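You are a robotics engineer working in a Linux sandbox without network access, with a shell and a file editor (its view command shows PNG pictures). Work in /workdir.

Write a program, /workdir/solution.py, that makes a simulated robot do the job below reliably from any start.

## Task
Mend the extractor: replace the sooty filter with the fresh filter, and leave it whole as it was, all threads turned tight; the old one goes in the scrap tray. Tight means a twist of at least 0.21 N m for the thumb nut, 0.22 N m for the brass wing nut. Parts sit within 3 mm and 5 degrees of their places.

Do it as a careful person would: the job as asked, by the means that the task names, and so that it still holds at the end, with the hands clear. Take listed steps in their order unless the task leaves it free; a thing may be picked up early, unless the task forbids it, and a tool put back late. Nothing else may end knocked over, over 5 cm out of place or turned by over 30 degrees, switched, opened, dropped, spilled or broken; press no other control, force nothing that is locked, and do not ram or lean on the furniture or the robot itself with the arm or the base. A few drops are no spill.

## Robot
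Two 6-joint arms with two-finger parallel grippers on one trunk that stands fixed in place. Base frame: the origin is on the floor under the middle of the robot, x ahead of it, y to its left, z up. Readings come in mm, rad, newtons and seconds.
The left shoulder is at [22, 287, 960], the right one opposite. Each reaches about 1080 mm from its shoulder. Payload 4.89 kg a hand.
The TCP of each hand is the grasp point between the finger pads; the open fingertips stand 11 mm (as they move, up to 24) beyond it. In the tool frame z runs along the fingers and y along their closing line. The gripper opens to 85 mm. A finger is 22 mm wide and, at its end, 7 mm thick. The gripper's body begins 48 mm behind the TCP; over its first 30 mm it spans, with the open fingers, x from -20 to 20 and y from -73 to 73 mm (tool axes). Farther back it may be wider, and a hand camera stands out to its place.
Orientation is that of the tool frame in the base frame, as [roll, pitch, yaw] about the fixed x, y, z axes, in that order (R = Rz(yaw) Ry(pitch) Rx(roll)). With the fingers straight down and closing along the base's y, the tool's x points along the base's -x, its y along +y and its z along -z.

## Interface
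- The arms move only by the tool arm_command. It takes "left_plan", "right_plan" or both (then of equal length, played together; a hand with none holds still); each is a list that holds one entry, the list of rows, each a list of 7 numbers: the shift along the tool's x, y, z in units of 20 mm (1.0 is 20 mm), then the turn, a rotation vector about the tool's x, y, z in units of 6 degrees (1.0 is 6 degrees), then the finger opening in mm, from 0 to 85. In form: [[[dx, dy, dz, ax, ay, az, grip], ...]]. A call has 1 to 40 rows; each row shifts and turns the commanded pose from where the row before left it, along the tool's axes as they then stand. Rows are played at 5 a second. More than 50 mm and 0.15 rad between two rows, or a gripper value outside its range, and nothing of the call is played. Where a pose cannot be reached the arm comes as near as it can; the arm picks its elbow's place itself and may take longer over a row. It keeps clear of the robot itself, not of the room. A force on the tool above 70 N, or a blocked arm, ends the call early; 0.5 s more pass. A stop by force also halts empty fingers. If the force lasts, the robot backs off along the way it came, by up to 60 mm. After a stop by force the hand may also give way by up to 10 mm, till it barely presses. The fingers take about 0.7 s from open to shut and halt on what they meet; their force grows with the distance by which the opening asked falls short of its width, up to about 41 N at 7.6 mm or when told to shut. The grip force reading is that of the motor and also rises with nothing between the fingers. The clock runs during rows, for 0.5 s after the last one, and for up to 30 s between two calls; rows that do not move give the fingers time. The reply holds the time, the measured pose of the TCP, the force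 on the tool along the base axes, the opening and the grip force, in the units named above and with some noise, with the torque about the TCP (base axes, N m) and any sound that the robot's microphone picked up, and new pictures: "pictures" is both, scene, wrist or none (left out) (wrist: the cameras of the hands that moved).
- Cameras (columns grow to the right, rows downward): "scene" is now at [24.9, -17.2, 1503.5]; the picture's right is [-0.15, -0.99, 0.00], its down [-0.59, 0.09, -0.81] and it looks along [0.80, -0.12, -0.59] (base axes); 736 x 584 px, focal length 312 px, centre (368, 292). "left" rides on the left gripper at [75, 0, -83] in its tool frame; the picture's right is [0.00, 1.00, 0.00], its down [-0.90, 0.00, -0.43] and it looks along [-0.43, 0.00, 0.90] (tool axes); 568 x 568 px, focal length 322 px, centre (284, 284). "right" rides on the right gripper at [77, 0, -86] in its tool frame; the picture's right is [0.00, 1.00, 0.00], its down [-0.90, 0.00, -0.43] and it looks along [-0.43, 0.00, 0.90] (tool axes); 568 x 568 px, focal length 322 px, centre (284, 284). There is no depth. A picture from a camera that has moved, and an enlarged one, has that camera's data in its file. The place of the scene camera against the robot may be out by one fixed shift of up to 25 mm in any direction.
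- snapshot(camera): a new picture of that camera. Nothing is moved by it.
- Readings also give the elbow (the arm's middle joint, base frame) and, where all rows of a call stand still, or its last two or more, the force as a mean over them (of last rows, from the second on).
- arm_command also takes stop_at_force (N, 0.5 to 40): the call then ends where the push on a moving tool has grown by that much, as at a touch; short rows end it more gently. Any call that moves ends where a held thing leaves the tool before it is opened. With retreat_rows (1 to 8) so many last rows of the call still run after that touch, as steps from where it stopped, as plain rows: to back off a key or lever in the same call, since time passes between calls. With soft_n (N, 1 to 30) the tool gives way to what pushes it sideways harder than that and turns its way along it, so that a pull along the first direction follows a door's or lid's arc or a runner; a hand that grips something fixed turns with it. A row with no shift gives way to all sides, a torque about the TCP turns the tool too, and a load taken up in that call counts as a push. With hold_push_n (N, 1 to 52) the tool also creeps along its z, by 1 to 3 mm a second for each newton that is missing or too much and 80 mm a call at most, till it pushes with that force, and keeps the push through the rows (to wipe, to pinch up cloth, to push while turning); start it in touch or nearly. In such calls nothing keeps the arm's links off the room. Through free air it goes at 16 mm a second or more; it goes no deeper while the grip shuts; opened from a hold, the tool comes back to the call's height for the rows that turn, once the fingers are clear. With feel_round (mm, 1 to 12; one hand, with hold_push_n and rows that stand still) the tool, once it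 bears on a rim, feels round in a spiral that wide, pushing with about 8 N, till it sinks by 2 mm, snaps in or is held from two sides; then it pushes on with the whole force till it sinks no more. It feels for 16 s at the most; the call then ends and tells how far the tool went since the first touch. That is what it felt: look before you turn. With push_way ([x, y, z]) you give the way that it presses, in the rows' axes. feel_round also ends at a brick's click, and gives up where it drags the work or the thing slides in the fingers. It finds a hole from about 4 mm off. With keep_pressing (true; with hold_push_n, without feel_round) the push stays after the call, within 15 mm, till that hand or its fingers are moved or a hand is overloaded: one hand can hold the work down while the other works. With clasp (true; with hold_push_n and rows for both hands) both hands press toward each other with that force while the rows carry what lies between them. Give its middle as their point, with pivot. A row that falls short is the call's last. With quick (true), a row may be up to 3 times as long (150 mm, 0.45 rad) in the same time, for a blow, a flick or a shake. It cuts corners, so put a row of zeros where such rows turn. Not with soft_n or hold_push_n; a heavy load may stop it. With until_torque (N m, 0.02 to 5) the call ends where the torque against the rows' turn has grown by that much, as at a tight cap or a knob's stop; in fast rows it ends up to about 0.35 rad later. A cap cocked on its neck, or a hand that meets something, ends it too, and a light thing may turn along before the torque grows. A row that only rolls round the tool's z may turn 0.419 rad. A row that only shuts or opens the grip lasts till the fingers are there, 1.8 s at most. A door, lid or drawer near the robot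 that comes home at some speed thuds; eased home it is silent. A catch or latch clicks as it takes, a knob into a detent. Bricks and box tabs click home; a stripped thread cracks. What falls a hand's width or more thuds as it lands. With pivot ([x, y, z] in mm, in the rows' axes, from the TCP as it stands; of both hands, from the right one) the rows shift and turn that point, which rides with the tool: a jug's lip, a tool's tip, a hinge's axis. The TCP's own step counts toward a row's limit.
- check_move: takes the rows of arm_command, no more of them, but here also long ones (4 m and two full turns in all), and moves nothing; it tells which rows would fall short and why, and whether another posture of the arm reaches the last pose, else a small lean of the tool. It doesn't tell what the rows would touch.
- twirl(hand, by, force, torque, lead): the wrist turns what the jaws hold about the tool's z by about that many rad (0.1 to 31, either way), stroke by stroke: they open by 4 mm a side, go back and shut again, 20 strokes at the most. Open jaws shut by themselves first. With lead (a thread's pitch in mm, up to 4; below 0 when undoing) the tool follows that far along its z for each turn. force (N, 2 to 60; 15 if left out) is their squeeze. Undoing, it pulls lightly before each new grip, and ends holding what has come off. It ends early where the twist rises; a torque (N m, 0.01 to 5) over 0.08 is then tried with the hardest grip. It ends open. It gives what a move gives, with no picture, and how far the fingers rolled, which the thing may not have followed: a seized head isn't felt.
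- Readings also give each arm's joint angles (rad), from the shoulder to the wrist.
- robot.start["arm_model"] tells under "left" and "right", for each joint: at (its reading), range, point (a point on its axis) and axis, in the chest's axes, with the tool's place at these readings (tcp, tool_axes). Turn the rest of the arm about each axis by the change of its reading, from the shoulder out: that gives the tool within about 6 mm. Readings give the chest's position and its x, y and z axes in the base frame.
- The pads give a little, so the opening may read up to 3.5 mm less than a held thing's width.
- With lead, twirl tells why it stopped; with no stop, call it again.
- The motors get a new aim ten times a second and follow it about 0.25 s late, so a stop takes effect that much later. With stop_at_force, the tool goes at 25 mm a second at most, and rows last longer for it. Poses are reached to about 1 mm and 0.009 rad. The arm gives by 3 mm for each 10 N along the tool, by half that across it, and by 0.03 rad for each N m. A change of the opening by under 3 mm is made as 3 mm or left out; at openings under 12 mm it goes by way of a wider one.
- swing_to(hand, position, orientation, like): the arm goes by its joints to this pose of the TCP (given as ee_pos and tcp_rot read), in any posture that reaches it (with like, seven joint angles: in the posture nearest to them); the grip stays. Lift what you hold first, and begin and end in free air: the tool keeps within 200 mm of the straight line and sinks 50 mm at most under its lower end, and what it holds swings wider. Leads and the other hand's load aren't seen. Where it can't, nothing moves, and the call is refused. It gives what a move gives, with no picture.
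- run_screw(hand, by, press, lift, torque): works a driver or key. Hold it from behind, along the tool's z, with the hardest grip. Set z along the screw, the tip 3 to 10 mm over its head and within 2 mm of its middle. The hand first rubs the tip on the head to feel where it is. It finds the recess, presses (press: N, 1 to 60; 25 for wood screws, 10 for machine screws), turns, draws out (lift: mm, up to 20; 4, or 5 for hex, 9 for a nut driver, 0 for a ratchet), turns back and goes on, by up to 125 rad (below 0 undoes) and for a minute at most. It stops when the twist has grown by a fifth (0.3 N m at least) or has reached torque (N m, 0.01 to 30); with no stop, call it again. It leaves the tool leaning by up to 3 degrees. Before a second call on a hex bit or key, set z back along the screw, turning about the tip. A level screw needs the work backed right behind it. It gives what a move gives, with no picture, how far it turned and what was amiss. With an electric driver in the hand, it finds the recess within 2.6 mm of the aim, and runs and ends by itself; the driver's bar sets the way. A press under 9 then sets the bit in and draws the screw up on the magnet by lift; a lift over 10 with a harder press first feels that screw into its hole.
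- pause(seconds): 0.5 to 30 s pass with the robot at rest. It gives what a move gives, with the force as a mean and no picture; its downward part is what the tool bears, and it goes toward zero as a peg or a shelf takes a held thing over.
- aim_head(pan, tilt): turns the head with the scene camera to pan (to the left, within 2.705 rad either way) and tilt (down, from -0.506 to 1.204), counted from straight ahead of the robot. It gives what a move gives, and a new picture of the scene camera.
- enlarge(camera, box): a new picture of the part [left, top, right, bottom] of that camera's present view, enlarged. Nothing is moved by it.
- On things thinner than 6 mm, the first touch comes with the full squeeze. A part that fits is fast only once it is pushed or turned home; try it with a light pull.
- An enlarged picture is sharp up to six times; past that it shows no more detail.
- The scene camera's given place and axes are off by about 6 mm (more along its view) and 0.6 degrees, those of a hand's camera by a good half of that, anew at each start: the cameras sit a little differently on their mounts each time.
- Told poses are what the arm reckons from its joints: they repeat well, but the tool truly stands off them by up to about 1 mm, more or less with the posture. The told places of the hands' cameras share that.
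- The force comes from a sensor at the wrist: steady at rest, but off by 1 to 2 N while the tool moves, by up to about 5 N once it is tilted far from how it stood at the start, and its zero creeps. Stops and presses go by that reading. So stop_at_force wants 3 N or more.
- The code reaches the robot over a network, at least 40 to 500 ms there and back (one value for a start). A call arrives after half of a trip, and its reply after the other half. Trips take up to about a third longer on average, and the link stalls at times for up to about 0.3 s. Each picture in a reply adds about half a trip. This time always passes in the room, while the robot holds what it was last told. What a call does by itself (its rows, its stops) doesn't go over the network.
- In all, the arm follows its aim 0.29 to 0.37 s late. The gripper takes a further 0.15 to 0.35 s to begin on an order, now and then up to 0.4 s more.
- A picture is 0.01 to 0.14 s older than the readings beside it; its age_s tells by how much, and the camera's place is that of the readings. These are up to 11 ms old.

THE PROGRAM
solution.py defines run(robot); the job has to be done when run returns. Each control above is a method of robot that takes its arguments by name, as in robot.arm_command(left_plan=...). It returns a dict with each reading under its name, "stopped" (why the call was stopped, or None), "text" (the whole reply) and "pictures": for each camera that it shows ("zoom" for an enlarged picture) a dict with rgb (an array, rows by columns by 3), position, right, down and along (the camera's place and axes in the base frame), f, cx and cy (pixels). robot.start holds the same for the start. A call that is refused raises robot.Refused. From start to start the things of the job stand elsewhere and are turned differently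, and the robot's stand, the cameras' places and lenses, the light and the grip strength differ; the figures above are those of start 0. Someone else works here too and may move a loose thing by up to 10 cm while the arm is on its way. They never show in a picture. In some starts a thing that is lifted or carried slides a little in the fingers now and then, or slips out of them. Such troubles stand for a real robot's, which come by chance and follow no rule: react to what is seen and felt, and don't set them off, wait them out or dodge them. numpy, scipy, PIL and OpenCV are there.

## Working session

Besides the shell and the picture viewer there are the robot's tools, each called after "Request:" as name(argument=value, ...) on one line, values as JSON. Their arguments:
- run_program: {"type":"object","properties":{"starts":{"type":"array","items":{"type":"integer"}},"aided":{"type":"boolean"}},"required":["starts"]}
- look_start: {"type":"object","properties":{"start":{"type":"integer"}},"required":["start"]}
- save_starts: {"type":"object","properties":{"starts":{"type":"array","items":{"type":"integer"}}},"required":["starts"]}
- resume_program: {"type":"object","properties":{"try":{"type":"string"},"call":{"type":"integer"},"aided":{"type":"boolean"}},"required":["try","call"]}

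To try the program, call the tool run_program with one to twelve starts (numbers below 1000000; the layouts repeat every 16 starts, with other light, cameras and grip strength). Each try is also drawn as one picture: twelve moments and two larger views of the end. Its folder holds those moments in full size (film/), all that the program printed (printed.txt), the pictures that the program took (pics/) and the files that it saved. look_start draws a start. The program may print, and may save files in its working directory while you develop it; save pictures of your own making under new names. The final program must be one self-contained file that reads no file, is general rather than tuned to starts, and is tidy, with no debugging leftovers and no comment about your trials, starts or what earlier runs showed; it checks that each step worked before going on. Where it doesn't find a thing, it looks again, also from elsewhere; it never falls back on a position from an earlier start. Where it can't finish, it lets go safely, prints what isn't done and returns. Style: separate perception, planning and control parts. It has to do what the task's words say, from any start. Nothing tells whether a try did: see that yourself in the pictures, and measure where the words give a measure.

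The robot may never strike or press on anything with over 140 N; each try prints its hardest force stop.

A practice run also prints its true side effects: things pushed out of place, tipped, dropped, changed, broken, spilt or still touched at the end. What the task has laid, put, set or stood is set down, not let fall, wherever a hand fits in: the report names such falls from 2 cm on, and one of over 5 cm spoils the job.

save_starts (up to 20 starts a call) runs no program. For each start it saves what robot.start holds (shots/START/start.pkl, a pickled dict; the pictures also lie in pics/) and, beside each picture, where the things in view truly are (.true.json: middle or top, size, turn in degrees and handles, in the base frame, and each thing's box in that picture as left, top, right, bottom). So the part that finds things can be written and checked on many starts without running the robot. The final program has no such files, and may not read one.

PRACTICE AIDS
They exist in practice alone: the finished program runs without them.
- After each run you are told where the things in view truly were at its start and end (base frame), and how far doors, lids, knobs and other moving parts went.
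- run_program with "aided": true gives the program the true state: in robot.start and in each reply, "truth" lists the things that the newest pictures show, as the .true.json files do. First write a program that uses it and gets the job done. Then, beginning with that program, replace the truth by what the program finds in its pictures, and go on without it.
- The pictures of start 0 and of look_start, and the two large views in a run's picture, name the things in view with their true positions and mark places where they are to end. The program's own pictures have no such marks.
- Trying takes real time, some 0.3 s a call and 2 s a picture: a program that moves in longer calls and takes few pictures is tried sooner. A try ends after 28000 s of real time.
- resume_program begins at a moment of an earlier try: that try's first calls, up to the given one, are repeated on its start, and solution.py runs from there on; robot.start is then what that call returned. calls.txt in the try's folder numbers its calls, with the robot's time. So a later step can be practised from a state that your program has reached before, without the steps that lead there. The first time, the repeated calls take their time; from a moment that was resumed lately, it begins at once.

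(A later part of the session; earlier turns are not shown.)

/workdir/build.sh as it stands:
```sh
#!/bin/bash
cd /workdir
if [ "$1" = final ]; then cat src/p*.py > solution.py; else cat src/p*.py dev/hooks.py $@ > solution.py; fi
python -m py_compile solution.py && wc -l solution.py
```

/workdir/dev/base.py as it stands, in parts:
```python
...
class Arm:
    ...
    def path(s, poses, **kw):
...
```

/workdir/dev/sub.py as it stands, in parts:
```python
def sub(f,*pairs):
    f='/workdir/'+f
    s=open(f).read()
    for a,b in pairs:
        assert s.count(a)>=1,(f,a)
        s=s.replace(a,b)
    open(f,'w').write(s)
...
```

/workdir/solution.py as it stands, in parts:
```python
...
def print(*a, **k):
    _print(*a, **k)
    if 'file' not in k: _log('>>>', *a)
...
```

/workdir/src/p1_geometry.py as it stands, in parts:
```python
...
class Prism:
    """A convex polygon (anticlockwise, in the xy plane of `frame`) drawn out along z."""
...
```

```bash
cd /workdir; cut -c1-220 runs/052_start407/log.txt | grep -v "look_at<\|load \|sighting<" | head -190
```

```text
1229.7 #8 travel left [ 657.7   74.8 1175.4] h150 l-0 off 0.8
1229.7 #10    closely<hunt_fallen thumb nut p6 sup 0.50 [532.8  71.  905.8] y0 t0 no truth
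1229.7 #10    closely<hunt_fallen thumb nut p6 sup 0.46 [543.   60.8 921.1] y135 t92 no truth
1229.7 #10    closely<hunt_fallen thumb nut p6 sup 0.40 [531.7  70.2 924. ] y-62 t179 no truth
1229.7 #10    closely<hunt_fallen thumb nut p6 sup 0.49 [528.2  72.2 908.6] y-0 t20 no truth
1229.7 #10    closely<hunt_fallen thumb nut p6 sup 0.71 [526.2  76.3 912.2] y-38 t48 no truth
1229.7 #10    closely<hunt_fallen thumb nut p6 sup 0.48 [524.4  77.7 917.3] y-38 t67 no truth
1229.7 #10    closely<hunt_fallen thumb nut p6 sup 0.46 [543.   60.8 921.1] y135 t92 no truth
1229.7 #10    closely<hunt_fallen thumb nut p6 sup 0.50 [541.1  63.6 926.8] y136 t113 no truth
1229.7 #10    closely<hunt_fallen thumb nut p6 sup 0.73 [539.8  65.6 928.2] y137 t131 no truth
1229.7 #10    closely<hunt_fallen thumb nut p6 sup 0.39 [525.7  69.7 927.8] y10 t155 no truth
1229.7 #10 LOCATED thumb nut fallen p6 [539.8  65.6 928.2] y137 t131 ab [-140. -191.   20.] none
1229.7 #10 === tighten thumb nut real 820
1255.6 #11 travel left [ 350.  450. 1260.] h180 l-0 off 2.8
1264.5 #12 travel right [558.1  51.2 976.3] h322 l30 off 0.6
1285.2 #21 travel right [624.2 -39.7 993.5] h195 l29 off 0.8
1288.8 #23 travel right [625.3 -39.4 995. ] h195 l23 off 0.7
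1297.3 #27 lower -> -1.7 lat [ 0.  -0.1] w 28.9
1301.5 #31    closely<hunt_fallen thumb nut p13 sup 0.69 [632.5 -37.9 898.5] y0 t0 no truth
1301.5 #31    closely<hunt_fallen thumb nut p13 sup 0.40 [627.4 -29.7 917.3] y-119 t89 no truth
1301.5 #31    closely<hunt_fallen thumb nut p13 sup 0.76 [637.1 -36.5 917.8] y-95 t179 no truth
1301.5 #31 LOCATED thumb nut fallen p13 [637.1 -36.5 917.8] y-95 t179 ab [   8. -193.    7.] none
1301.5 #31 >>> Trying again: the thumb nut had to be moved to a better place first.
1348.2 #34 travel right [609.1 -52.8 972.8] h210 l30 off 0.4
1369.9 #43 travel right [ 699.6 -138.2  986.1] h134 l-59 off 0.9
1378.5 #47 lower -> -1.9 lat [-0.3  0.5] w 29.9
1382.7 #51    closely<hunt_fallen thumb nut p19 sup 0.43 [ 680.8 -122.9  902.2] y-0 t0 no truth
1382.7 #51    closely<hunt_fallen thumb nut p19 sup 0.76 [ 689.  -130.9  914.8] y135 t89 no truth
1382.7 #51    closely<hunt_fallen thumb nut p19 sup 0.33 [ 676.9 -119.5  919.8] y-28 t178 no truth
1382.7 #51 LOCATED thumb nut fallen p19 [ 689.  -130.9  914.8] y135 t89 ab [ 102. -222.   13.] none
1382.7 #51 >>> Trying again: the thumb nut had to be moved to a better place first.
1404.2 #54 travel right [ 350. -450. 1260.] h180 l-0 off 2.3
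1412.1 #55 travel left [ 674.1 -116.1  979.2] h135 l8 off 0.8
1432.2 #64 travel left [583.   -7.2 968.3] h75 l-59 off 0.2
1439.9 #68 lower -> -3.1 lat [ 0.3 -0.2] w 29.2
1444.0 #72    closely<hunt_fallen thumb nut p25 sup 0.74 [583.8  -6.1 901.3] y0 t0 no truth
1444.0 #72    closely<hunt_fallen thumb nut p25 sup 0.42 [583.5   5.5 915.4] y-89 t90 no truth
1444.0 #72    closely<hunt_fallen thumb nut p25 sup 0.59 [583.8  -4.8 921.7] y55 t178 no truth
1444.0 #72 LOCATED thumb nut loose p25 [583.8  -6.1 901.3] y0 t0 ab [ -51. -209.    8.] none
1444.0 #72 >>> Trying again: the thumb nut had to be moved to a better place first.
1466.5 #75 travel left [574.   -3.5 980.1] h165 l8 off 0.5
1468.8 #77 travel left [574.3   0.5 980.9] h165 l8 off 0.8
1485.5 #85 travel left [ 765.3  105.5 1136. ] h165 l8 off 1.8
1488.4 #87 travel left [ 762.4  106.  1138.1] h165 l7 off 1.1
1496.8 #93 lower -> 11.8 lat [-0.3  0.3] w 29.2
1500.1 #94   press [-0.1  0.  -0.2] [ 2.  -0.3  8.4]
1505.5 #95    !! stopped stopped in row 2 (left hand): it sank and bears again, or is held from two sides; the commanded pose is now the measured one
1505.5 #95 FEEL moved [ 2.  -2.  -6.5] w 29.2
1511.6 #99 travel left [ 766.9  104.1 1164.7] h166 l-0 off 0.4
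1517.9 #104 window left start 256 W 180 [ 767.4  103.9 1113.9] h166 l-0
1527.9 #107   stroke h6.9 a180 w29.2  F [ 6.  -1.4  1. ] tw 0.04 piv [767.5 103.6] st -1 
1539.8 #110   stroke h6.2 a180 w29.2  F [ 0.5 -2.2 -0.4] tw 0.01 piv [767.6 103.3] st -1 
1551.2 #113   stroke h5.6 a180 w29.2  F [ 0.4  0.3 -0.2] tw -0.01 piv [767.7 103.4] st -1 
1562.6 #116   stroke h5.0 a180 w29.2  F [0.6 0.5 0.4] tw -0.00 piv [767.7 103.4] st -1 
1574.2 #119   stroke h4.4 a180 w28.9  F [ 0.2  0.1 -0. ] tw 0.01 piv [767.8 103.4] st -1 
1585.6 #122   stroke h3.8 a180 w28.9  F [0.2 0.5 0.2] tw 0.01 piv [767.8 103.5] st -1 
1597.0 #125   stroke h3.1 a180 w28.9  F [ 0.2 -3.4 -0.2] tw 0.01 piv [767.8 103.1] st -1 
1608.7 #128   stroke h2.5 a180 w28.9  F [-0.4  0.2  0.4] tw 0.03 piv [767.8 103.2] st -1 
1620.2 #131   stroke h1.9 a180 w28.9  F [ 0.3 -3.3 -0.4] tw 0.04 piv [767.8 102.8] st -1 
1631.8 #134   stroke h1.2 a180 w28.9  F [-0.8  2.8 -0.3] tw 0.06 piv [767.7 103.1] st -1 
1643.0 #137   stroke h0.6 a180 w28.9  F [ 0.6  0.2 -0.2] tw 0.04 piv [767.8 103.1] st -1 
1654.6 #140   stroke h0.0 a180 w28.9  F [-0.4  0.4  0.2] tw 0.03 piv [767.7 103.2] st -1 
1706.5 #180     nips 0:0 20:1 40:-1 60:0 80:1 100:-0 120:-0 140:-2 160:-0 180:1 0:-1 0:-1 4:2 8:3 12:3 16:4 20:4 24:2 28:3 32:2 36:4 40:2 44:3 48:10 52:9 56:11 60:14 64:16 68:20 72:21 76:23 80:28 84:20 88:27 92:31 96:36 
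1706.5 #180   stroke h0.0 a104 w29.2  F [ 0.2 -1.2 -0. ] tw 0.44 piv [767.7 103.2] st 0 
1711.5 #183 >>> The thumb nut is tight: it bore 0.36 N m.
1711.5 #183 === fit cowl real 1193
1715.8 #184 travel left [ 462.9  110.1 1115.9] h165 l22 off 1.9
1733.8 #192 travel left [ 762.9  106.1 1290.5] h165 l22 off 0.7
1739.0 #194 travel left [ 763.1  106.2 1290.8] h164 l21 off 0.6
1759.0 #202 lower -> 17.2 lat [-0.1  0.3] w 51.3
1762.3 #203   press [-0.3 -0.3 -0.1] [ 2.5 -1.   4.3]
1767.1 #204    !! stopped stopped in row 2 (left hand): it sank and bears again, or is held from two sides; the commanded pose is now the measured one
1767.1 #204 FEEL moved [  0.6  -1.5 -18.2] w 51.3
1771.2 #207 === tighten left wing nut real 1245
1778.7 #208 travel left [623.1  53.8 978.9] h168 l15 off 0.7
1795.8 #216 travel left [ 702.8  165.  1039.4] h170 l15 off 0.8
1805.0 #222 lower -> 5.9 lat [ 0.4 -0.1] w 16.7
1812.6 #226 travel left [ 695.7  177.  1066.3] h134 l15 off 0.4
1819.8 #231 window left start 192 W 114 [ 705.5  167.2 1016.6] h134 l15
1828.7 #235   stroke h7.5 a114 w16.0  F [-1.   0.2 -0.1] tw 0.03 piv [709.8 162.6] st 0 p49 sup 0.85 y-10 z987.2 no truth
1839.1 #239   stroke h7.1 a114 w15.6  F [-1.  -0.8  3.2] tw 0.04 piv [709.6 162.6] st 0 p50 sup 0.84 y58 z987.0 no truth
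1850.2 #243   stroke h6.6 a114 w36.0  F [-0.5 -1.   0.3] tw -0.03 piv [709.5 162.5] st 0 p51 sup 0.86 y-81 z986.6 no truth
1860.6 #247   stroke h6.2 a114 w16.0  F [ 1.7 -0.3 -0.2] tw -0.01 piv [709.7 162.4] st 0 p52 sup 0.84 y165 z985.9 no truth
1870.7 #251   stroke h5.9 a114 w16.0  F [-1.7 -0.9  0.1] tw 0.02 piv [709.5 162.3] st 0 p53 sup 0.84 y58 z985.6 no truth
1881.3 #255   stroke h5.4 a114 w36.0  F [ 1.1  0.4 -0.3] tw -0.01 piv [709.6 162.3] st 0 p54 sup 0.84 y-81 z985.3 no truth
1891.4 #259   stroke h5.0 a114 w16.0  F [ 1.2 -0.8 -0.1] tw 0.04 piv [709.7 162.2] st 0 p55 sup 0.84 y165 z984.6 no truth
1902.5 #263   stroke h4.6 a114 w15.6  F [-2.6 -1.6  2.3] tw 0.04 piv [709.4 162.2] st 0 p56 sup 0.84 y58 z984.1 no truth
1912.5 #267   stroke h4.1 a114 w36.0  F [2.4 0.3 0.1] tw -0.07 piv [709.6 162.1] st 0 p57 sup 0.84 y-81 z983.8 no truth
1922.2 #271   stroke h3.7 a114 w16.0  F [0.4 0.8 0.2] tw -0.02 piv [709.7 162.1] st 0 p58 sup 0.84 y165 z983.1 no truth
1932.8 #275   stroke h3.4 a114 w16.0  F [-0.5  0.9 -0.1] tw -0.03 piv [709.7 162.3] st 0 p59 sup 0.85 y58 z982.9 no truth
1943.3 #279   stroke h2.9 a114 w36.0  F [-1.2 -2.1  0.4] tw -0.04 piv [709.5 162.1] st 0 p60 sup 0.87 y-81 z982.7 no truth
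1953.7 #283   stroke h2.5 a114 w16.0  F [1.5 0.7 0. ] tw -0.02 piv [709.7 162.1] st 0 p61 sup 0.84 y165 z982.1 no truth
1964.0 #287   stroke h2.1 a114 w16.0  F [-0.8  2.6  0.3] tw 0.05 piv [709.7 162.4] st 0 p62 sup 0.86 y58 z981.7 no truth
1974.3 #291   stroke h1.6 a114 w36.0  F [-0.  -1.5  0.4] tw -0.04 piv [709.6 162.2] st 0 p63 sup 0.86 y-82 z981.4 no truth
1984.0 #295   stroke h1.2 a114 w16.0  F [ 0.1 -0.3 -0.5] tw -0.01 piv [709.6 162.2] st 0 p64 sup 0.85 y164 z980.7 no truth
1994.1 #299   stroke h0.9 a114 w15.6  F [-3.  -0.7  0.2] tw 0.02 piv [709.3 162.3] st 0 p65 sup 0.88 y58 z980.4 no truth
2002.1 #303   stroke h0.4 a28 w36.0  F [ 3.1 -3.3  0.7] tw 0.03 piv [709.2 161.8] st 0 p66 sup 0.86 y-81 z980.2 no truth
2042.4 #336     nips 0:9 13:11 25:6 38:2 51:-4 63:-4 76:-1 89:-2 101:-2 114:-4 0:10 0:14 4:15 8:15 12:15 16:14 20:13 24:11 28:12 32:11 36:12 40:9 44:13 48:14 52:14 56:15 60:21 64:31 68:36 72:45 -> 0.40
2042.4 #336   stroke h0.3 a72 w16.0  F [-0.2 -1.1  0.7] tw 0.45 piv [709.2 161.8] st 0 p67 sup 0.83 y71 z980.1 no truth
2047.6 #339 >>> The left wing nut is tight: it bore 0.40 N m.
2047.6 #339 === tighten right wing nut real 1483
2055.8 #340 travel left [ 350.  450. 1260.] h180 l-0 off 2.8
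2064.4 #341 travel right [ 792.1 -203.7  966.7] h63 l-42 off 0.8
2082.8 #349 travel right [ 828.9   35.  1038.5] h103 l-42 off 0.9
2091.4 #355 lower -> 12.7 lat [0.4 0.2] w 16.0
2094.7 #356   press [ 0.7 -1.3 -6.7] [0.5 0.8 5.6]
2094.7 #356 FEEL moved [ 0.7 -1.3 -6.7] w 16.0
2103.0 #360 travel right [ 816.7  -12.7 1035.3] h82 l-63 off 0.5
2110.3 #365 window right start 110 W 56 [ 823.3   31.3 1012.2] h82 l-63
2121.0 #369   stroke h7.5 a56 w16.7 RES F [7.1 1.5 1.4] tw 0.16 piv [824.7  44.8] st 0 p75 sup 0.84 y115 z987.1 no truth
2130.4 #373   stroke h7.3 a56 w15.6  F [ 3.8 -1.3  1.3] tw 0.01 piv [825.1  44.5] st 0 p76 sup 0.86 y61 z987.3 no truth
2144.9 #377   stroke h7.2 a56 w35.7  F [3.4 1.8 0.4] tw 0.02 piv [825.5  44.4] st 0 p77 sup 0.83 y34 z986.7 no truth
2156.4 #381   stroke h7.0 a56 w16.0  F [-2.6 -3.8 -0.1] tw -0.02 piv [825.1  44.3] st 0 p78 sup 0.82 y-22 z986.5 no truth
2167.0 #385   stroke h6.7 a56 w16.0  F [-0.9  0.  -0. ] tw 0.07 piv [825.   44.4] st 0 p79 sup 0.84 y-106 z986.8 no truth
2180.2 #389   stroke h6.6 a56 w35.7  F [3.2 1.  0.8] tw 0.10 piv [825.3  44.2] st 0 p80 sup 0.81 y-146 z986.1 no truth
2187.1 #393   stroke h6.4 a0 w16.0 RES F [ 1.   1.  -0.4] tw 0.06 piv [825.3  44.2] st 0 p81 sup 0.80 y159 z985.9 no truth
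2197.0 #397   stroke h6.3 a56 w15.6  F [4.3 1.3 0.1] tw 0.13 piv [825.9  44.1] st 0 p82 sup 0.82 y131 z986.0 no truth
2208.2 #401   stroke h6.1 a56 w16.0  F [-0.8  0.   0.2] tw 0.04 piv [825.8  44.1] st 0 p83 sup 0.85 y74 z986.0 no truth
2220.2 #405   stroke h6.0 a56 w35.7  F [2.8 1.7 0.3] tw -0.02 piv [826.   44.1] st 0 p84 sup 0.84 y34 z985.5 no truth
2232.3 #409   stroke h5.8 a56 w15.6  F [-2.  -3.2  0.3] tw -0.01 piv [825.7  44.1] st 0 p85 sup 0.82 y-22 z985.3 no truth
2242.8 #413   stroke h5.5 a56 w16.0  F [0.  0.  0.1] tw 0.06 piv [825.7  44.1] st 0 p86 sup 0.84 y-106 z985.5 no truth
2254.5 #417   stroke h5.3 a56 w35.7  F [2.9 1.3 1.7] tw 0.07 piv [826.  44.] st 0 p87 sup 0.82 y-146 z984.9 no truth
2267.2 #421   stroke h5.1 a56 w16.0  F [-1.7 -3.4  0.2] tw 0.05 piv [825.6  43.9] st 0 p88 sup 0.82 y158 z984.9 no truth
2277.9 #425   stroke h4.9 a56 w16.0  F [-0.5  0.2 -0. ] tw 0.03 piv [825.6  43.9] st 0 p89 sup 0.85 y74 z984.7 no truth
2289.5 #429   stroke h4.7 a56 w35.7  F [-0.2 -0.1  0.1] tw 0.00 piv [825.6  43.9] st 0 p90 sup 0.83 y34 z984.4 no truth
2301.3 #433   stroke h4.5 a56 w16.0  F [ 1.2 -2.4 -0.5] tw 0.02 piv [825.6  43.7] st 0 p91 sup 0.82 y-22 z984.3 no truth
2311.6 #437   stroke h4.2 a56 w16.0  F [ 3.   1.7 -0.1] tw 0.01 piv [825.8  43.8] st 0 p92 sup 0.85 y-106 z984.0 no truth
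2323.2 #441   stroke h4.1 a56 w35.7  F [-0.5  0.4 -0.1] tw 0.04 piv [825.8  43.8] st 0 p93 sup 0.83 y-147 z983.8 no truth
2331.6 #445   stroke h3.9 a11 w16.0 RES F [ 0.   0.4 -0.5] tw -0.11 piv [825.8  43.8] st 0 p94 sup 0.82 y158 z983.5 no truth
2342.6 #449   stroke h3.8 a56 w16.0  F [-0.6  0.2  0.3] tw -0.04 piv [825.7  43.9] st 0 p95 sup 0.82 y120 z983.6 no truth
2353.1 #453   stroke h3.6 a56 w16.0  F [-1.2 -0.3 -0. ] tw 0.03 piv [825.6  43.9] st 0 p96 sup 0.83 y74 z983.6 no truth
2364.9 #457   stroke h3.5 a56 w35.7  F [-0.2  0.4  0. ] tw 0.01 piv [825.6  44. ] st 0 p97 sup 0.82 y34 z983.3 no truth
2376.9 #461   stroke h3.3 a56 w15.6  F [ 1.8 -2.9  1.3] tw 0.07 piv [825.6  43.7] st 0 p98 sup 0.80 y-22 z982.9 no truth
2387.7 #465   stroke h3.0 a56 w16.0  F [-0.5  0.  -0.3] tw 0.10 piv [825.6  43.7] st 0 p99 sup 0.83 y-105 z982.8 no truth
2399.6 #469   stroke h2.8 a56 w35.7  F [3.3 1.2 0. ] tw 0.05 piv [825.8  43.8] st 0 p100 sup 0.82 y-146 z982.5 no truth
2411.4 #473   stroke h2.7 a56 w16.0  F [-2.7 -5.   1.2] tw 0.04 piv [825.3  43.6] st 0 p101 sup 0.80 y159 z982.5 no truth
2423.2 #477   stroke h2.4 a56 w16.0  F [-0.8  0.8 -0.5] tw -0.04 piv [825.2  43.7] st 0 p102 sup 0.84 y75 z982.3 no truth
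2439.2 #481   stroke h2.2 a56 w35.7  F [0.  0.2 0.1] tw 0.01 piv [825.2  43.7] st 0 p103 sup 0.82 y34 z981.9 no truth
2450.6 #485   stroke h2.0 a56 w16.0  F [ 1.3 -1.9  0.1] tw -0.03 piv [825.3  43.5] st 0 p104 sup 0.81 y-22 z981.7 no truth
2460.9 #489   stroke h1.7 a56 w16.0  F [ 2.6  1.7 -0.1] tw -0.08 piv [825.5  43.5] st 0 p105 sup 0.84 y-105 z981.8 no truth
2472.7 #493   stroke h1.6 a56 w35.7  F [-0.9  0.4  0.6] tw 0.03 piv [825.5  43.6] st 0 p106 sup 0.82 y-146 z981.3 no truth
2484.9 #497   stroke h1.4 a56 w16.0  F [ 0.5 -2.4 -0. ] tw -0.05 piv [825.4  43.4] st 0 p107 sup 0.81 y159 z981.1 no truth
2495.3 #501   stroke h1.1 a56 w16.0  F [-0.3  0.4  0.5] tw -0.02 piv [825.4  43.5] st 0 p108 sup 0.84 y74 z981.1 no truth
2509.2 #505   stroke h1.0 a56 w35.7  F [-0.5  0.1  0.1] tw 0.00 piv [825.3  43.5] st 0 p109 sup 0.82 y34 z980.7 no truth
2521.1 #509   stroke h0.8 a56 w16.0  F [-2.4 -3.8  1. ] tw 0.02 piv [824.9  43.4] st 0 p110 sup 0.81 y-21 z980.5 no truth
2532.0 #513   stroke h0.5 a56 w16.0  F [3.3 1.3 0.4] tw 0.06 piv [825.2  43.4] st 0 p111 sup 0.82 y-106 z980.6 no truth
2563.1 #536     nips 0:-9 3:-9 6:-1 9:-4 12:-3 16:-20 19:1 22:-2 25:-5 28:3 0:-5 0:-5 4:7 8:-3 12:2 16:-5 20:-0 24:6 28:5 28:6 -> 0.08
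2563.1 #536   stroke h0.3 a28 w35.7  F [-1.   0.3  0.7] tw 0.06 piv [825.1  43.4] st 0 p112 sup 0.82 y-146 z980.2 no truth
2602.8 #566     nips 0:-10 6:-10 12:-2 19:-7 25:0 31:-4 37:-1 44:-1 50:-3 56:-3 0:-2 0:0 4:0 8:-9 12:7 16:2 20:-4 24:6 28:8 32:2 36:12 40:11 44:8 48:-2 52:10 56:9 56:8 -> 0.12
2602.8 #566   stroke h0.2 a56 w35.7  F [3.4 0.6 1.2] tw 0.08 piv [825.4  43.5] st 0 p113 sup 0.80 y-173 z979.7 no truth
2641.2 #593     nips 0:5 6:-5 12:-2 19:-8 25:-2 31:-15 37:4 44:1 50:-9 56:-6 0:-9 0:-7 4:-6 8:2 12:3 16:10 20:2 24:11 28:15 32:19 36:16 40:42 44:41 48:46 -> 0.48
2641.2 #593   stroke h0.1 a48 w16.0  F [ 0.2  0.4 -0.4] tw 0.46 piv [825.4  43.5] st 0 p114 sup 0.83 y130 z979.6 no truth
2646.8 #596 >>> The right wing nut is tight: it bore 0.48 N m.
2646.8 #596 >>> The filter is replaced and the extractor is closed.
2654.2 #597 travel right [ 350. -450. 1260.] h180 l-0 off 0.9
2654.2 #597 >>> END real 1984 pics 114
```

```bash
cd /workdir; cat src/p1_geometry.py
```

```text
"""Replace the filter of a bench fume extractor with a two-armed robot.

The file has five parts: geometry (poses and models of the things), perception
(poses from pictures), planning (reach, clearance, grasps, routes), control
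(arm motions and hand skills) and the job itself. Units are mm, rad, N and N m.
"""
import itertools
from contextlib import suppress
from copy import copy
from dataclasses import dataclass, replace
from functools import cached_property, lru_cache, partial, reduce

import cv2
import numpy as np
from scipy.ndimage import median_filter
from scipy.spatial.transform import Rotation

# =============================================================================
# Geometry
# =============================================================================

DEG = np.pi / 180
X, Y, Z = np.eye(3)


class Trouble(Exception):
    """A step did not work out."""


class NoWay(Trouble):
    """An arm has no clear way to a pose."""


def pose(place=(0, 0, 0), axes=np.eye(3)):
    T = np.eye(4)
    T[:3, :3], T[:3, 3] = axes, place
    return T


def turn(axis, angle):
    return Rotation.from_rotvec(np.asarray(axis, float) * angle).as_matrix()


def upright(place, yaw=0.0):
    return pose(place, turn(Z, yaw))


def inverse(T):
    return pose(-T[:3, :3].T @ T[:3, 3], T[:3, :3].T)


def apply(T, points):
    return np.asarray(points, float) @ T[:3, :3].T + T[:3, 3]


def shifted(T, by):
    return pose(T[:3, 3] + by, T[:3, :3])


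def place_of(T):
    return T[:3, 3].copy()


def yaw_of(T):
    return np.arctan2(T[1, 0] - T[0, 1], T[0, 0] + T[1, 1])


def tilt_of(T):
    return np.arccos(np.clip(T[2, 2], -1, 1))


def gap_between(A, B):
    return np.linalg.norm(A[:3, 3] - B[:3, 3])


def swung(T, about, angle):
    """A pose turned about the vertical through a point."""
    return upright(about, angle) @ shifted(T, -np.asarray(about))


def wrap(angle, period=2 * np.pi):
    return (angle + period / 2) % period - period / 2


def spread(start, end, spacing):
    """Points at even spacing on a line, without its ends."""
    count = max(1, int(round(np.linalg.norm(end - start) / spacing)))
    return start + np.outer((np.arange(count) + 0.5) / count, end - start)


def lines(ends, spacing):
    """Points and tangents on straight edges."""
    runs = [spread(a, b, spacing) for a, b in ends]
    ways = [np.tile((b - a) / np.linalg.norm(b - a), (len(run), 1)) for (a, b), run in zip(ends, runs)]
    return list(zip(runs, ways))


class Frustum:
    """A cylinder or cut cone on the z axis through `at`, with an optional bore."""

    def __init__(self, low, high, radius, top_radius=None, bore=0.0, at=(0, 0)):
        self.low, self.high, self.bore = low, high, bore
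        self.radii = (radius, radius if top_radius is None else top_radius)
        self.at = np.array([*at, 0.0])

    def distance(self, points):
        r = np.hypot(points[..., 0] - self.at[0], points[..., 1] - self.at[1])
        z = points[..., 2]
        radial = r - np.interp(z, (self.low, self.high), self.radii)
        if self.bore:
            radial = np.maximum(radial, self.bore - r)
        return np.maximum(radial, np.maximum(self.low - z, z - self.high))

    def ring(self, radius, height, spacing):
        angles = np.linspace(0, 2 * np.pi, max(10, int(2 * np.pi * radius / spacing)), endpoint=False)
        out = np.c_[np.cos(angles), np.sin(angles), 0 * angles]
        return self.at + radius * out + height * Z, np.cross(Z, out)

    def contours(self, eye, spacing):
        found = [self.ring(r, z, spacing) for r, z in zip(self.radii, (self.low, self.high))]
        if self.bore:
            found += [self.ring(self.bore, z, spacing) for z in (self.low, self.high)]
        ex, ey, ez = eye - self.at
        slope = (self.radii[1] - self.radii[0]) / (self.high - self.low)
        ratio = (self.radii[0] + slope * (ez - self.low)) / max(np.hypot(ex, ey), 1e-6)
        if abs(ratio) < 1:
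            for side in (-1, 1):
                out = turn(Z, np.arctan2(ey, ex) + side * np.arccos(ratio))[:, 0]
                ends = [self.at + r * out + z * Z for r, z in zip(self.radii, (self.low, self.high))]
                found += lines([ends], spacing)
        return found

    def skin(self, spacing):
        heights = np.linspace(self.low, self.high, 2 + int((self.high - self.low) / spacing))
        return np.vstack([self.ring(np.interp(z, (self.low, self.high), self.radii), z, spacing)[0] for z in heights])


class Prism:
    """A convex polygon (anticlockwise, in the xy plane of `frame`) drawn out along z."""

    def __init__(self, corners, low, high, frame=np.eye(4)):
        corners = np.array(corners, float)
        sides = np.roll(corners, -1, 0) - corners
        normals = np.c_[sides[:, 1], -sides[:, 0], 0 * sides[:, 0]] / np.hypot(*sides.T)[:, None]
        self.faces = [apply(frame, np.c_[corners, np.full(len(corners), z)]) for z in (low, high)]
        self.normals = np.vstack([normals, -Z, Z]) @ frame[:3, :3].T
        self.offsets = np.sum(self.normals * np.vstack([self.faces[0], self.faces[0][0], self.faces[1][0]]), 1)

    def distance(self, points):
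        return reduce(np.maximum, (points @ normal - offset for normal, offset in zip(self.normals, self.offsets)))

    def contours(self, eye, spacing):
        ends = [pair for face in self.faces for pair in zip(face, np.roll(face, -1, 0))]
        return lines(ends + list(zip(*self.faces)), spacing)

    def skin(self, spacing):
        return np.vstack(self.faces + [points for points, _ in self.contours(None, spacing)])


class Basin(Prism):
    """A prism that is hollow, with thin walls, and open at the top."""

    def distance(self, points):
        outside = [points @ normal - offset for normal, offset in zip(self.normals, self.offsets)]
        return np.maximum(reduce(np.maximum, outside), -2.5 - reduce(np.maximum, outside[:-1]))


def box(xs, ys, zs, frame=np.eye(4)):
    (x0, x1), (y0, y1) = sorted(xs), sorted(ys)
    return Prism([(x0, y0), (x1, y0), (x1, y1), (x0, y1)], *zs, frame)


class Shape:
    """A thing's model: a union of simple solids, its main colour, and whether it looks alike all round."""

    def __init__(self, solids, colour=None, is_round=False):
        self.solids, self.colour, self.is_round = solids, colour, is_round

    def distance(self, points):
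        """Signed distance; too small, never too large, near corners."""
        return reduce(np.minimum, (solid.distance(points) for solid in self.solids))

    @cached_property
    def skin(self):
        return np.vstack(self.solid_skins)

    @cached_property
    def solid_skins(self):
        return [solid.skin(7.0) for solid in self.solids]

    @cached_property
    def middle(self):
        return (self.skin.min(0) + self.skin.max(0)) / 2

    @cached_property
    def size(self):
        return np.linalg.norm(self.skin - self.middle, axis=1).max()

    @cached_property
    def core(self):
        """Points well inside the main solid."""
        skin = self.solid_skins[0]
        skin = skin[np.linspace(0, len(skin) - 1, 40).astype(int)]
        return skin.mean(0) + 0.7 * (skin - skin.mean(0))

    def resting(self, tilt, roll=0.0):
        """The pose on the plane z = 0, tipped towards x, with the middle over the origin."""
        axes = turn(Y, tilt) @ turn(Z, roll)
        return pose(np.append(-(axes @ self.middle)[:2], -(self.skin @ axes[2]).min()), axes)


@dataclass(eq=False)
class Body:
    shape: Shape
    pose: np.ndarray

    def distance(self, points):
        return self.shape.distance(apply(inverse(self.pose), points))

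    def nearness(self, coordinates, limit):
        """The distance, up to a limit, of many points given as arrays of x, y and z."""
        def within(values, skin):
            bounds = zip(values, skin.min(0) - limit, skin.max(0) + limit)
            return np.flatnonzero(reduce(np.logical_and, ((v > low) & (v < high) for v, low, high in bounds)))

        flat = coordinates.reshape(3, -1)
        found = np.full(flat.shape[1], float(limit))
        near = within(flat, apply(self.pose, self.shape.skin))
        local = self.pose[:3, :3].T @ (flat[:, near] - self.pose[:3, 3:])
        for solid, skin in zip(self.shape.solids, self.shape.solid_skins) if len(near) else ():
            nearer = within(local, skin)
            found[near[nearer]] = np.minimum(found[near[nearer]], solid.distance(local[:, nearer].T))
        return found.reshape(coordinates.shape[1:])

    @property
    def middle(self):
        return apply(self.pose, self.shape.middle)

    @property
    def bottom(self):
        return apply(self.pose, self.shape.skin)[:, 2].min()

    @property
    def is_tipped(self):
        return tilt_of(self.pose) > 30 * DEG

    @property
    def may_roll(self):
        return self.shape.is_round and abs(self.pose[2, 2]) < 0.3

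    def agrees_with(self, other_pose):
        axes = (2,) if self.shape.is_round else (0, 2)
        turned = any(self.pose[:3, k] @ other_pose[:3, k] < np.cos(12 * DEG) for k in axes)
        return gap_between(self.pose, other_pose) < (40 if self.may_roll else 4) and not turned


# The extractor's parts. Each origin is the middle of the part's underside.
DECK = 76.0
STUD_OFFSET, STUD_TOP, ROD_TOP = 83.0, DECK + 18, DECK + 115
FLANGE, FILTER_HEIGHT, LID_HEIGHT = 4.0, 85.0, 16.0
PITCH = 1.25
TRAY_FLOOR = 4.0


def threaded_pin(x, top):
    return [Frustum(DECK, top - 1, 4.0, at=(x, 0)), Frustum(top - 1, top, 4.0, 3.0, at=(x, 0))]


def point_symmetric(half):
    return half + [(-x, -y) for x, y in half]


def wing(yaw):
    outline = [(7, 3), (12, 4), (18, 11), (18, 20), (13.3, 21), (6.5, 11)]
    return Prism(outline, -2, 2, pose(axes=turn(Z, yaw) @ turn(X, np.pi / 2)))


CASE = Shape([box((-106.7, 106.7), (-64.2, 64.2), (0.8, DECK - 0.8))], 'teal')
HOUSING = Shape(CASE.solids + threaded_pin(0, ROD_TOP) + threaded_pin(-STUD_OFFSET, STUD_TOP)
                + threaded_pin(STUD_OFFSET, STUD_TOP), 'teal')
FLANGE_OUTLINE = point_symmetric([(97.7, -8), (97.7, 8), (85.5, 18), (20, 53), (-20, 53), (-85.5, 18)])
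COWL = Shape([Frustum(FLANGE, 124.3, 43), Frustum(124.3, 144, 43, 25.5), Frustum(144, 172, 25.5),
              Prism(FLANGE_OUTLINE, 0, FLANGE)], 'grey')
FILTER = Shape([Frustum(5, 80, 28, bore=17), Frustum(0, 5, 29, bore=17), Frustum(80, 85, 29, bore=17)], 'dark', True)
LID = Shape([Frustum(0, 4, 29, bore=5), Frustum(4, LID_HEIGHT, 14, bore=5)], 'grey', True)
THUMB_NUT = Shape([Frustum(5, 18, 14.7, bore=4.4), Frustum(0, 5, 9, bore=4.4)], 'dark', True)
WING_NUT = Shape([Frustum(0, 10.5, 8.3, bore=4.4), wing(0), wing(np.pi)], 'brass')
TRAY = Shape([Basin(point_symmetric([(57, -62), (57, 62), (52, 67), (-52, 67)]), 2, 29.5)], 'red')
CLOSED_EXTRACTOR = Shape(CASE.solids + [Frustum(DECK + solid.low, DECK + solid.high, *solid.radii)
                                        for solid in COWL.solids[:3]], 'teal')
# The bench top, and the zones behind and beside the extractor that the arms keep out of.
BENCH_TOP = Shape([box((-900, 900), (-500, 340), (-60, 0))])
KEEP_OUT = [Shape([box(*extent)]) for extent in (
    ((-900, 900), (340, 400), (-60, 900)), ((-500, 500), (160, 340), (0, 250)), ((285, 900), (-65, 340), (0, 110)))]


@dataclass(frozen=True)
class Tumble:
    """How a kind of part lies when it has tipped over, and how it is stood up again. Angles in degrees."""
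    rests: tuple  # pairs of tilt and roll
    width: float  # between the fingers
    waist: float  # where it is gripped, from its underside
    tilts: tuple  # at which it may be let go, best first


@dataclass(frozen=True)
class Kind:
    """How a kind of part is held, and how it sits on the extractor."""
    shape: Shape
    tumble: Tumble
    width: float       # between the fingers
    opening: int       # of the fingers before the grip
    floor: float       # height of the fingertips over the part's underside
    rise: float        # lift that frees it from what it sits over
    rim: float         # height over its seat at which it catches when off centre
    lead: float = 0.0  # height over its seat at which a nut rests before it is turned
    tight: float = 0.0  # least twist that a nut must be given
    firm: float = 0.0  # twist that is aimed at


COWL_TUMBLE = Tumble(((96, 60), (96, 90), (96, 120)), 51, 158, (0,))
FILTER_TUMBLE = Tumble(((90, 0),), 58, 55, (0, 10))
LID_TUMBLE = Tumble(((180, 0),), 58, 2, (45, 55, 63, 70))
THUMB_TUMBLE = Tumble(((90, 0), (180, 0)), 29.5, 12, (0, 12, 22, 30, 90))
WING_TUMBLE = Tumble(((90, 72), (90, 90), (90, 108), (123, 90)), 36, 15, (0, 12, 22, 30, 90))
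COWL_KIND = Kind(COWL, COWL_TUMBLE, 51, 85, 145, 119, STUD_TOP - DECK)
FILTER_KIND = Kind(FILTER, FILTER_TUMBLE, 58, 85, 60, ROD_TOP - DECK, 8)
LID_KIND = Kind(LID, LID_TUMBLE, 28, 54, 6.5, 30, 30)
THUMB_KIND = Kind(THUMB_NUT, THUMB_TUMBLE, 29.5, 46, 4.3, 14, 14, 7.5, 0.21, 0.36)
WING_KIND = Kind(WING_NUT, WING_TUMBLE, 16.5, 46, 3, 14, 14, 7.5, 0.22, 0.39)


@dataclass(eq=False)
class Part(Body):
    name: str
    kind: Kind
    seat: np.ndarray      # in the housing's frame
    state: str            # 'seated', 'screwed', 'held', 'loose', 'fallen' or 'lost'
    raised: float = 0.0   # how far a nut stands over its seat
    twist: float = 0.0    # the greatest that a nut has been given

    @property
    def width(self):
        return self.kind.tumble.width if self.is_tipped else self.kind.width

    @property
    def opening(self):
        return min(round(self.width) + (40 if self.may_roll else 24), 85) if self.is_tipped else self.kind.opening


class World:
    """What the robot knows of the bench and the things on it."""

    def __init__(self, housing_pose):
        def part(name, kind, x, z, state='seated'):
            return Part(kind.shape, housing_pose @ pose((x, 0, z)), name, kind, pose((x, 0, z)), state)

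        self.housing = Body(HOUSING, housing_pose)
        self.tray = None
        self.bench = None
        self.poor_places = []  # bodies where a part found no footing, or could not be taken up well
        self.wing_nuts = [part(f'{side} wing nut', WING_KIND, x, DECK + FLANGE, 'screwed')
                          for side, x in (('right', STUD_OFFSET), ('left', -STUD_OFFSET))]
        self.cowl = part('cowl', COWL_KIND, 0, DECK)
        self.thumb_nut = part('thumb nut', THUMB_KIND, 0, DECK + FILTER_HEIGHT + LID_HEIGHT, 'screwed')
        self.lid = part('lid', LID_KIND, 0, DECK + FILTER_HEIGHT)
        self.old_filter = part('sooty filter', FILTER_KIND, 0, DECK)
        self.new_filter = part('fresh filter', FILTER_KIND, 0, DECK, 'lost')
        self.parts = [*self.wing_nuts, self.cowl, self.thumb_nut, self.lid, self.old_filter, self.new_filter]

    def place_housing(self, new_pose):
        """Note where the housing is, with all that is on it."""
        change = new_pose @ inverse(self.housing.pose)
        for body in (self.housing, *self.mounted_parts):
            body.pose = change @ body.pose

    def move_housing(self, new_pose):
        """Note that the housing has slid on the bench."""
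        self.place_housing(shifted(new_pose, (self.bench_height - new_pose[2, 3]) * Z))

    @property
    def mounted_parts(self):
        return [part for part in self.parts if part.state in ('seated', 'screwed')]

    @property
    def bench_height(self):
        return self.housing.pose[2, 3]

    def is_in_tray(self, part):
        return np.all(np.abs(apply(inverse(self.tray.pose), part.middle)[:2]) < TRAY.skin.max(0)[:2] - 8)

    def is_over_seat(self, part, part_pose):
        return np.hypot(*(part_pose - self.seat_of(part))[:2, 3]) < 15

    def seat_of(self, part):
        return self.housing.pose @ part.seat

    def lose(self, part, why):
        """Note that a part has to be sought again, unless it is on the extractor. Returns the trouble to raise."""
        part.state = part.state if part in self.mounted_parts else 'lost'
        return Trouble(why)

    def without(self, part):
        world = copy(self)
        world.parts = [other for other in self.parts if other is not part]
        return world

    def things(self, but=None):
        standing = [part for part in self.parts if part.state not in ('held', 'lost')]
        return [body for body in (self.housing, self.tray, *standing) if body not in (None, but)]

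    def zones(self):
        return [Body(shape, self.housing.pose) for shape in KEEP_OUT]

    def obstacles(self, but=None):
        return [*self.things(but), *self.zones(), Body(BENCH_TOP, self.housing.pose)]


def fingertip(opening):
    """How far the fingertips stand beyond the TCP."""
    return np.sqrt(57.4 ** 2 - (opening / 2 - 5.5) ** 2) - 32.9


def pads(opening):
    tip = fingertip(opening)
    return [box((-11, 11), (s * opening / 2, s * (opening / 2 + 7.5)), (tip - 37.5, tip)) for s in (-1, 1)]


def link(start, end, half_width):
    """A finger link between two (y, z) joints."""
    way = np.subtract(end, start)
    frame = pose((0, *start), turn(X, np.arctan2(-way[0], way[1])))
    return box((-half_width, half_width), (-6.5, 6.5), (-6, np.linalg.norm(way) + 6), frame)


@lru_cache(maxsize=None)
def hand_shape(opening):
    """The gripper with its camera, in the tool frame."""
    tip = fingertip(opening)
    y, z = opening / 2 + 7.7, tip - 44.6
    swing = np.arctan2(37, 43.9) - np.arctan2(y - 13.2, z + 77.5)
    knuckle_y = 30.6 + 31.5 * np.cos(swing) + 4.1 * np.sin(swing)
    knuckle_z = -80 + 31.5 * np.sin(swing) - 4.1 * np.cos(swing)
    solids = pads(opening)
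    for s in (-1, 1):
        solids += [box((-11, 11), (s * y, s * (y + 6.5)), (tip - 45, tip - 8)),
                   link((s * 13.2, -77.5), (s * y, z), 19.5),
                   link((s * knuckle_y, knuckle_z), (s * (y + 18), z - 5), 13.5)]
    camera = pose((78, 0, -90), turn(Y, -25.6 * DEG))
    return Shape(solids + [Frustum(-200, -90, 38.5), box((-30, 30), (-30, 30), (-90, -60)),
                           box((-53, -31), (-16, 16), (-113, -75)), box((-15, 15), (-15, 15), (-15, 15), camera)])


RESTING_HAND = Shape([Frustum(-300, 25, 95)])
PAD_FACE = [(10.8, -27.5), (10.8, 4.3), (9.9, 7.2), (5.8, 9.3), (-5.8, 9.3), (-9.9, 7.2), (-10.8, 4.3), (-10.8, -27.5)]
OPEN_PADS = Shape([Prism(PAD_FACE, *sorted((s * inner, s * outer)), pose(axes=turn(X, np.pi / 2)))
                   for s in (-1, 1) for inner, outer in ((42.4, 43.8), (43.8, 49.0))])
```

```bash
cd /workdir; ./build.sh final; awk 'length>120{print FILENAME": "FNR}' solution.py; python -m pyflakes solution.py 2>&1 | head; python - <<'E'
import ast,re,collections
s=open('/workdir/solution.py').read(); t=ast.parse(s)
names=[]
for n in ast.walk(t):
    if isinstance(n,(ast.FunctionDef,ast.ClassDef)): names.append(n.name)
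for n in t.body:
    if isinstance(n,ast.Assign):
        for x in ast.walk(n.targets[0]):
            if isinstance(x,ast.Name): names.append(x.id)
    if isinstance(n,(ast.Import,ast.ImportFrom)): names+= [a.asname or a.name for a in n.names]
for nm in sorted(set(names)):
    if len(re.findall(r'\b'+nm+r'\b',s))<2: print('unused',nm)
E
./build.sh; cd dev; OMP_NUM_THREADS=1 timeout 570 python mock.py "range(0,16,2)" > /tmp/m0.txt 2>&1 & cd /workdir/dev; OMP_NUM_THREADS=1 timeout 570 python mock.py "range(1,16,2)" > /tmp/m1.txt 2>&1; wait; tail -n 20 /tmp/m0.txt /tmp/m1.txt | cut -c1-200
```

```text
1986 solution.py
python3.13: No module named pyflakes
2074 solution.py
==> /tmp/m0.txt <==
0 (698, -38) |p:rig U(r W104 l15) r h185 l15 [ 200 -180] |p:lef U(l W114 l15) l h155 l15 [ -80 -140] |p:cow r h195 l22 [-200 -180] |p:thu U(r W180 l-0) r h185 l-0 [ 300 -180] |p:lid r h195 l-0 [220 -8
2 (627, 33) |p:rig U(r W110 l15) r h185 l15 [ 260 -160] |p:lef U(l W114 l15) l h155 l15 [ -20 -140] |p:cow l h150 l15 [-180 -180] |p:thu U(r W180 l-0) r h185 l-0 [200 -80] |p:lid r h180 l-0 [ 320 -220
4 (769, 33) |p:rig U(r W56 l-55) r h95 l-55 [ 240 -200] |p:lef U(l W114 l15) l h155 l15 [ -40 -140] |p:cow l h165 l30 [-200 -180] |p:thu U(l W180 l8) l h155 l8 [ -40 -200] |p:lid r h180 l15 [ 300 -140
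6 (698, -38) |p:rig U(r W104 l15) r h185 l15 [ 220 -180] |p:lef U(l W114 l15) l h155 l15 [ -40 -140] |p:cow r h195 l22 [-200 -180] |p:thu U(r W180 l-0) r h185 l-0 [ 300 -180] |p:lid r h195 l-0 [ -60 -
8 (698, -38) |p:rig U(r W104 l15) r h185 l15 [  40 -140] |p:lef U(l W114 l15) l h125 l15 [  20 -200] |p:cow r h195 l22 [-160 -180] |p:thu U(r W180 l-0) r h185 l-0 [ 320 -200] |p:lid r h195 l-0 [ -20 -
10 (663, -2) |p:rig U(r W106 l15) r h215 l15 [-160 -160] |p:lef U(l W114 l15) l h155 l15 [-240 -140] |p:cow r h210 l22 [ 240 -180] |p:thu U(r W180 l-0) r h215 l-0 [ -80 -200] |p:lid l h150 l-0 [-220 -
12 (698, -38) |p:rig U(r W104 l15) r h185 l15 [ 140 -160] |p:lef U(l W114 l15) l h155 l15 [-240 -140] |p:cow r h195 l22 [ -60 -180] |p:thu U(r W180 l-0) r h185 l-0 [ 240 -160] |p:lid r h195 l-0 [  80 
14 (733, 68) |p:rig U(r W64 l-63) r h305 l-63 [-200 -160] |p:lef U(l W114 l15) l h155 l15 [ 180 -200] |p:cow l h165 l22 [ -20 -180] |p:thu U(l W180 l-0) l h155 l-0 [-140 -140] |p:lid r h180 l15 [ 280 

==> /tmp/m1.txt <==
1 (698, 33) |p:rig U(r W92 l15) r h185 l15 [ 220 -200] |p:lef U(l W114 l15) l h155 l15 [ -40 -140] |p:cow l h165 l22 [-200 -180] |p:thu U(l W180 l-0) l h155 l-0 [ -40 -200] |p:lid r h180 l8 [ 300 -140
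3 (769, 33) |p:rig U(r W58 l-63) r h125 l-63 [  60 -200] |p:lef U(l W114 l15) l h155 l15 [  20 -140] |p:cow l h165 l30 [-160 -180] |p:thu U(l W180 l8) l h155 l8 [   0 -200] |p:lid r h180 l15 [ 280 -18
5 (698, -38) |p:rig U(r W104 l15) r h215 l15 [-200 -160] |p:lef U(l W114 l15) l h155 l15 [  60 -220] |p:cow r h195 l22 [ 240 -180] |p:thu U(r W180 l-0) r h185 l-0 [220 -80] |p:lid l h150 l8 [-140 -140
7 (769, 104) |p:rig U(r W56 l-63) r h95 l-63 [ 220 -200] |p:lef U(l W114 l15) l h155 l15 [   0 -200] |p:cow l h165 l22 [-180 -180] |p:thu U(l W180 l-0) l h185 l-0 [ -40 -140] |p:lid r h180 l30 [ 280 -
9 (627, 33) |p:rig U(r W110 l15) r h185 l15 [ 140 -160] |p:lef U(l W114 l15) l h155 l15 [-240 -140] |p:cow l h150 l15 [ -60 -180] |p:thu U(r W180 l-0) r h185 l-0 [ 240 -160] |p:lid r h210 l-0 [  80 -1
11 (769, 33) |p:rig U(r W58 l-63) r h125 l-63 [ 100 -200] |p:lef U(l W114 l15) l h155 l15 [  60 -140] |p:cow l h165 l30 [-120 -180] |p:thu U(l W180 l8) l h155 l8 [  40 -200] |p:lid r h180 l15 [ 280 -1
13 (627, -38) |p:rig U(r W114 l-30) r h185 l-30 [ 100 -200] |p:lef U(l W114 l15) l h155 l15 [  60 -140] |p:cow r h210 l8 [-120 -180] |p:thu U(l W180 l-0) l h125 l-0 [  40 -200] |p:lid r h180 l-0 [ 280
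15 (698, 33) |p:rig U(r W92 l15) r h215 l15 [-140 -160] |p:lef U(l W114 l15) l h155 l15 [-240 -160] |p:cow r h210 l30 [ 240 -180] |p:thu U(l W180 l-0) l h155 l-0 [-200 -200] |p:lid l h135 l-0 [ -80 -2
```

```bash
cd /workdir; grep -c -i "stopped\|trouble\|error" /tmp/m0.txt /tmp/m1.txt; python - <<'E'
import sys; sys.path.insert(0,'dev')
from sub import *
sub('src/p1_geometry.py',("    outline = [(7, 3)","    profile = [(7, 3)"),("Prism(outline, -2, 2","Prism(profile, -2, 2"))
E
./build.sh final; cp -r src src_053; cp solution.py dev/final_053.py; grep -n "open(\|pickle\|truth" solution.py
```

```text
/tmp/m0.txt:0
/tmp/m1.txt:0
1986 solution.py
```

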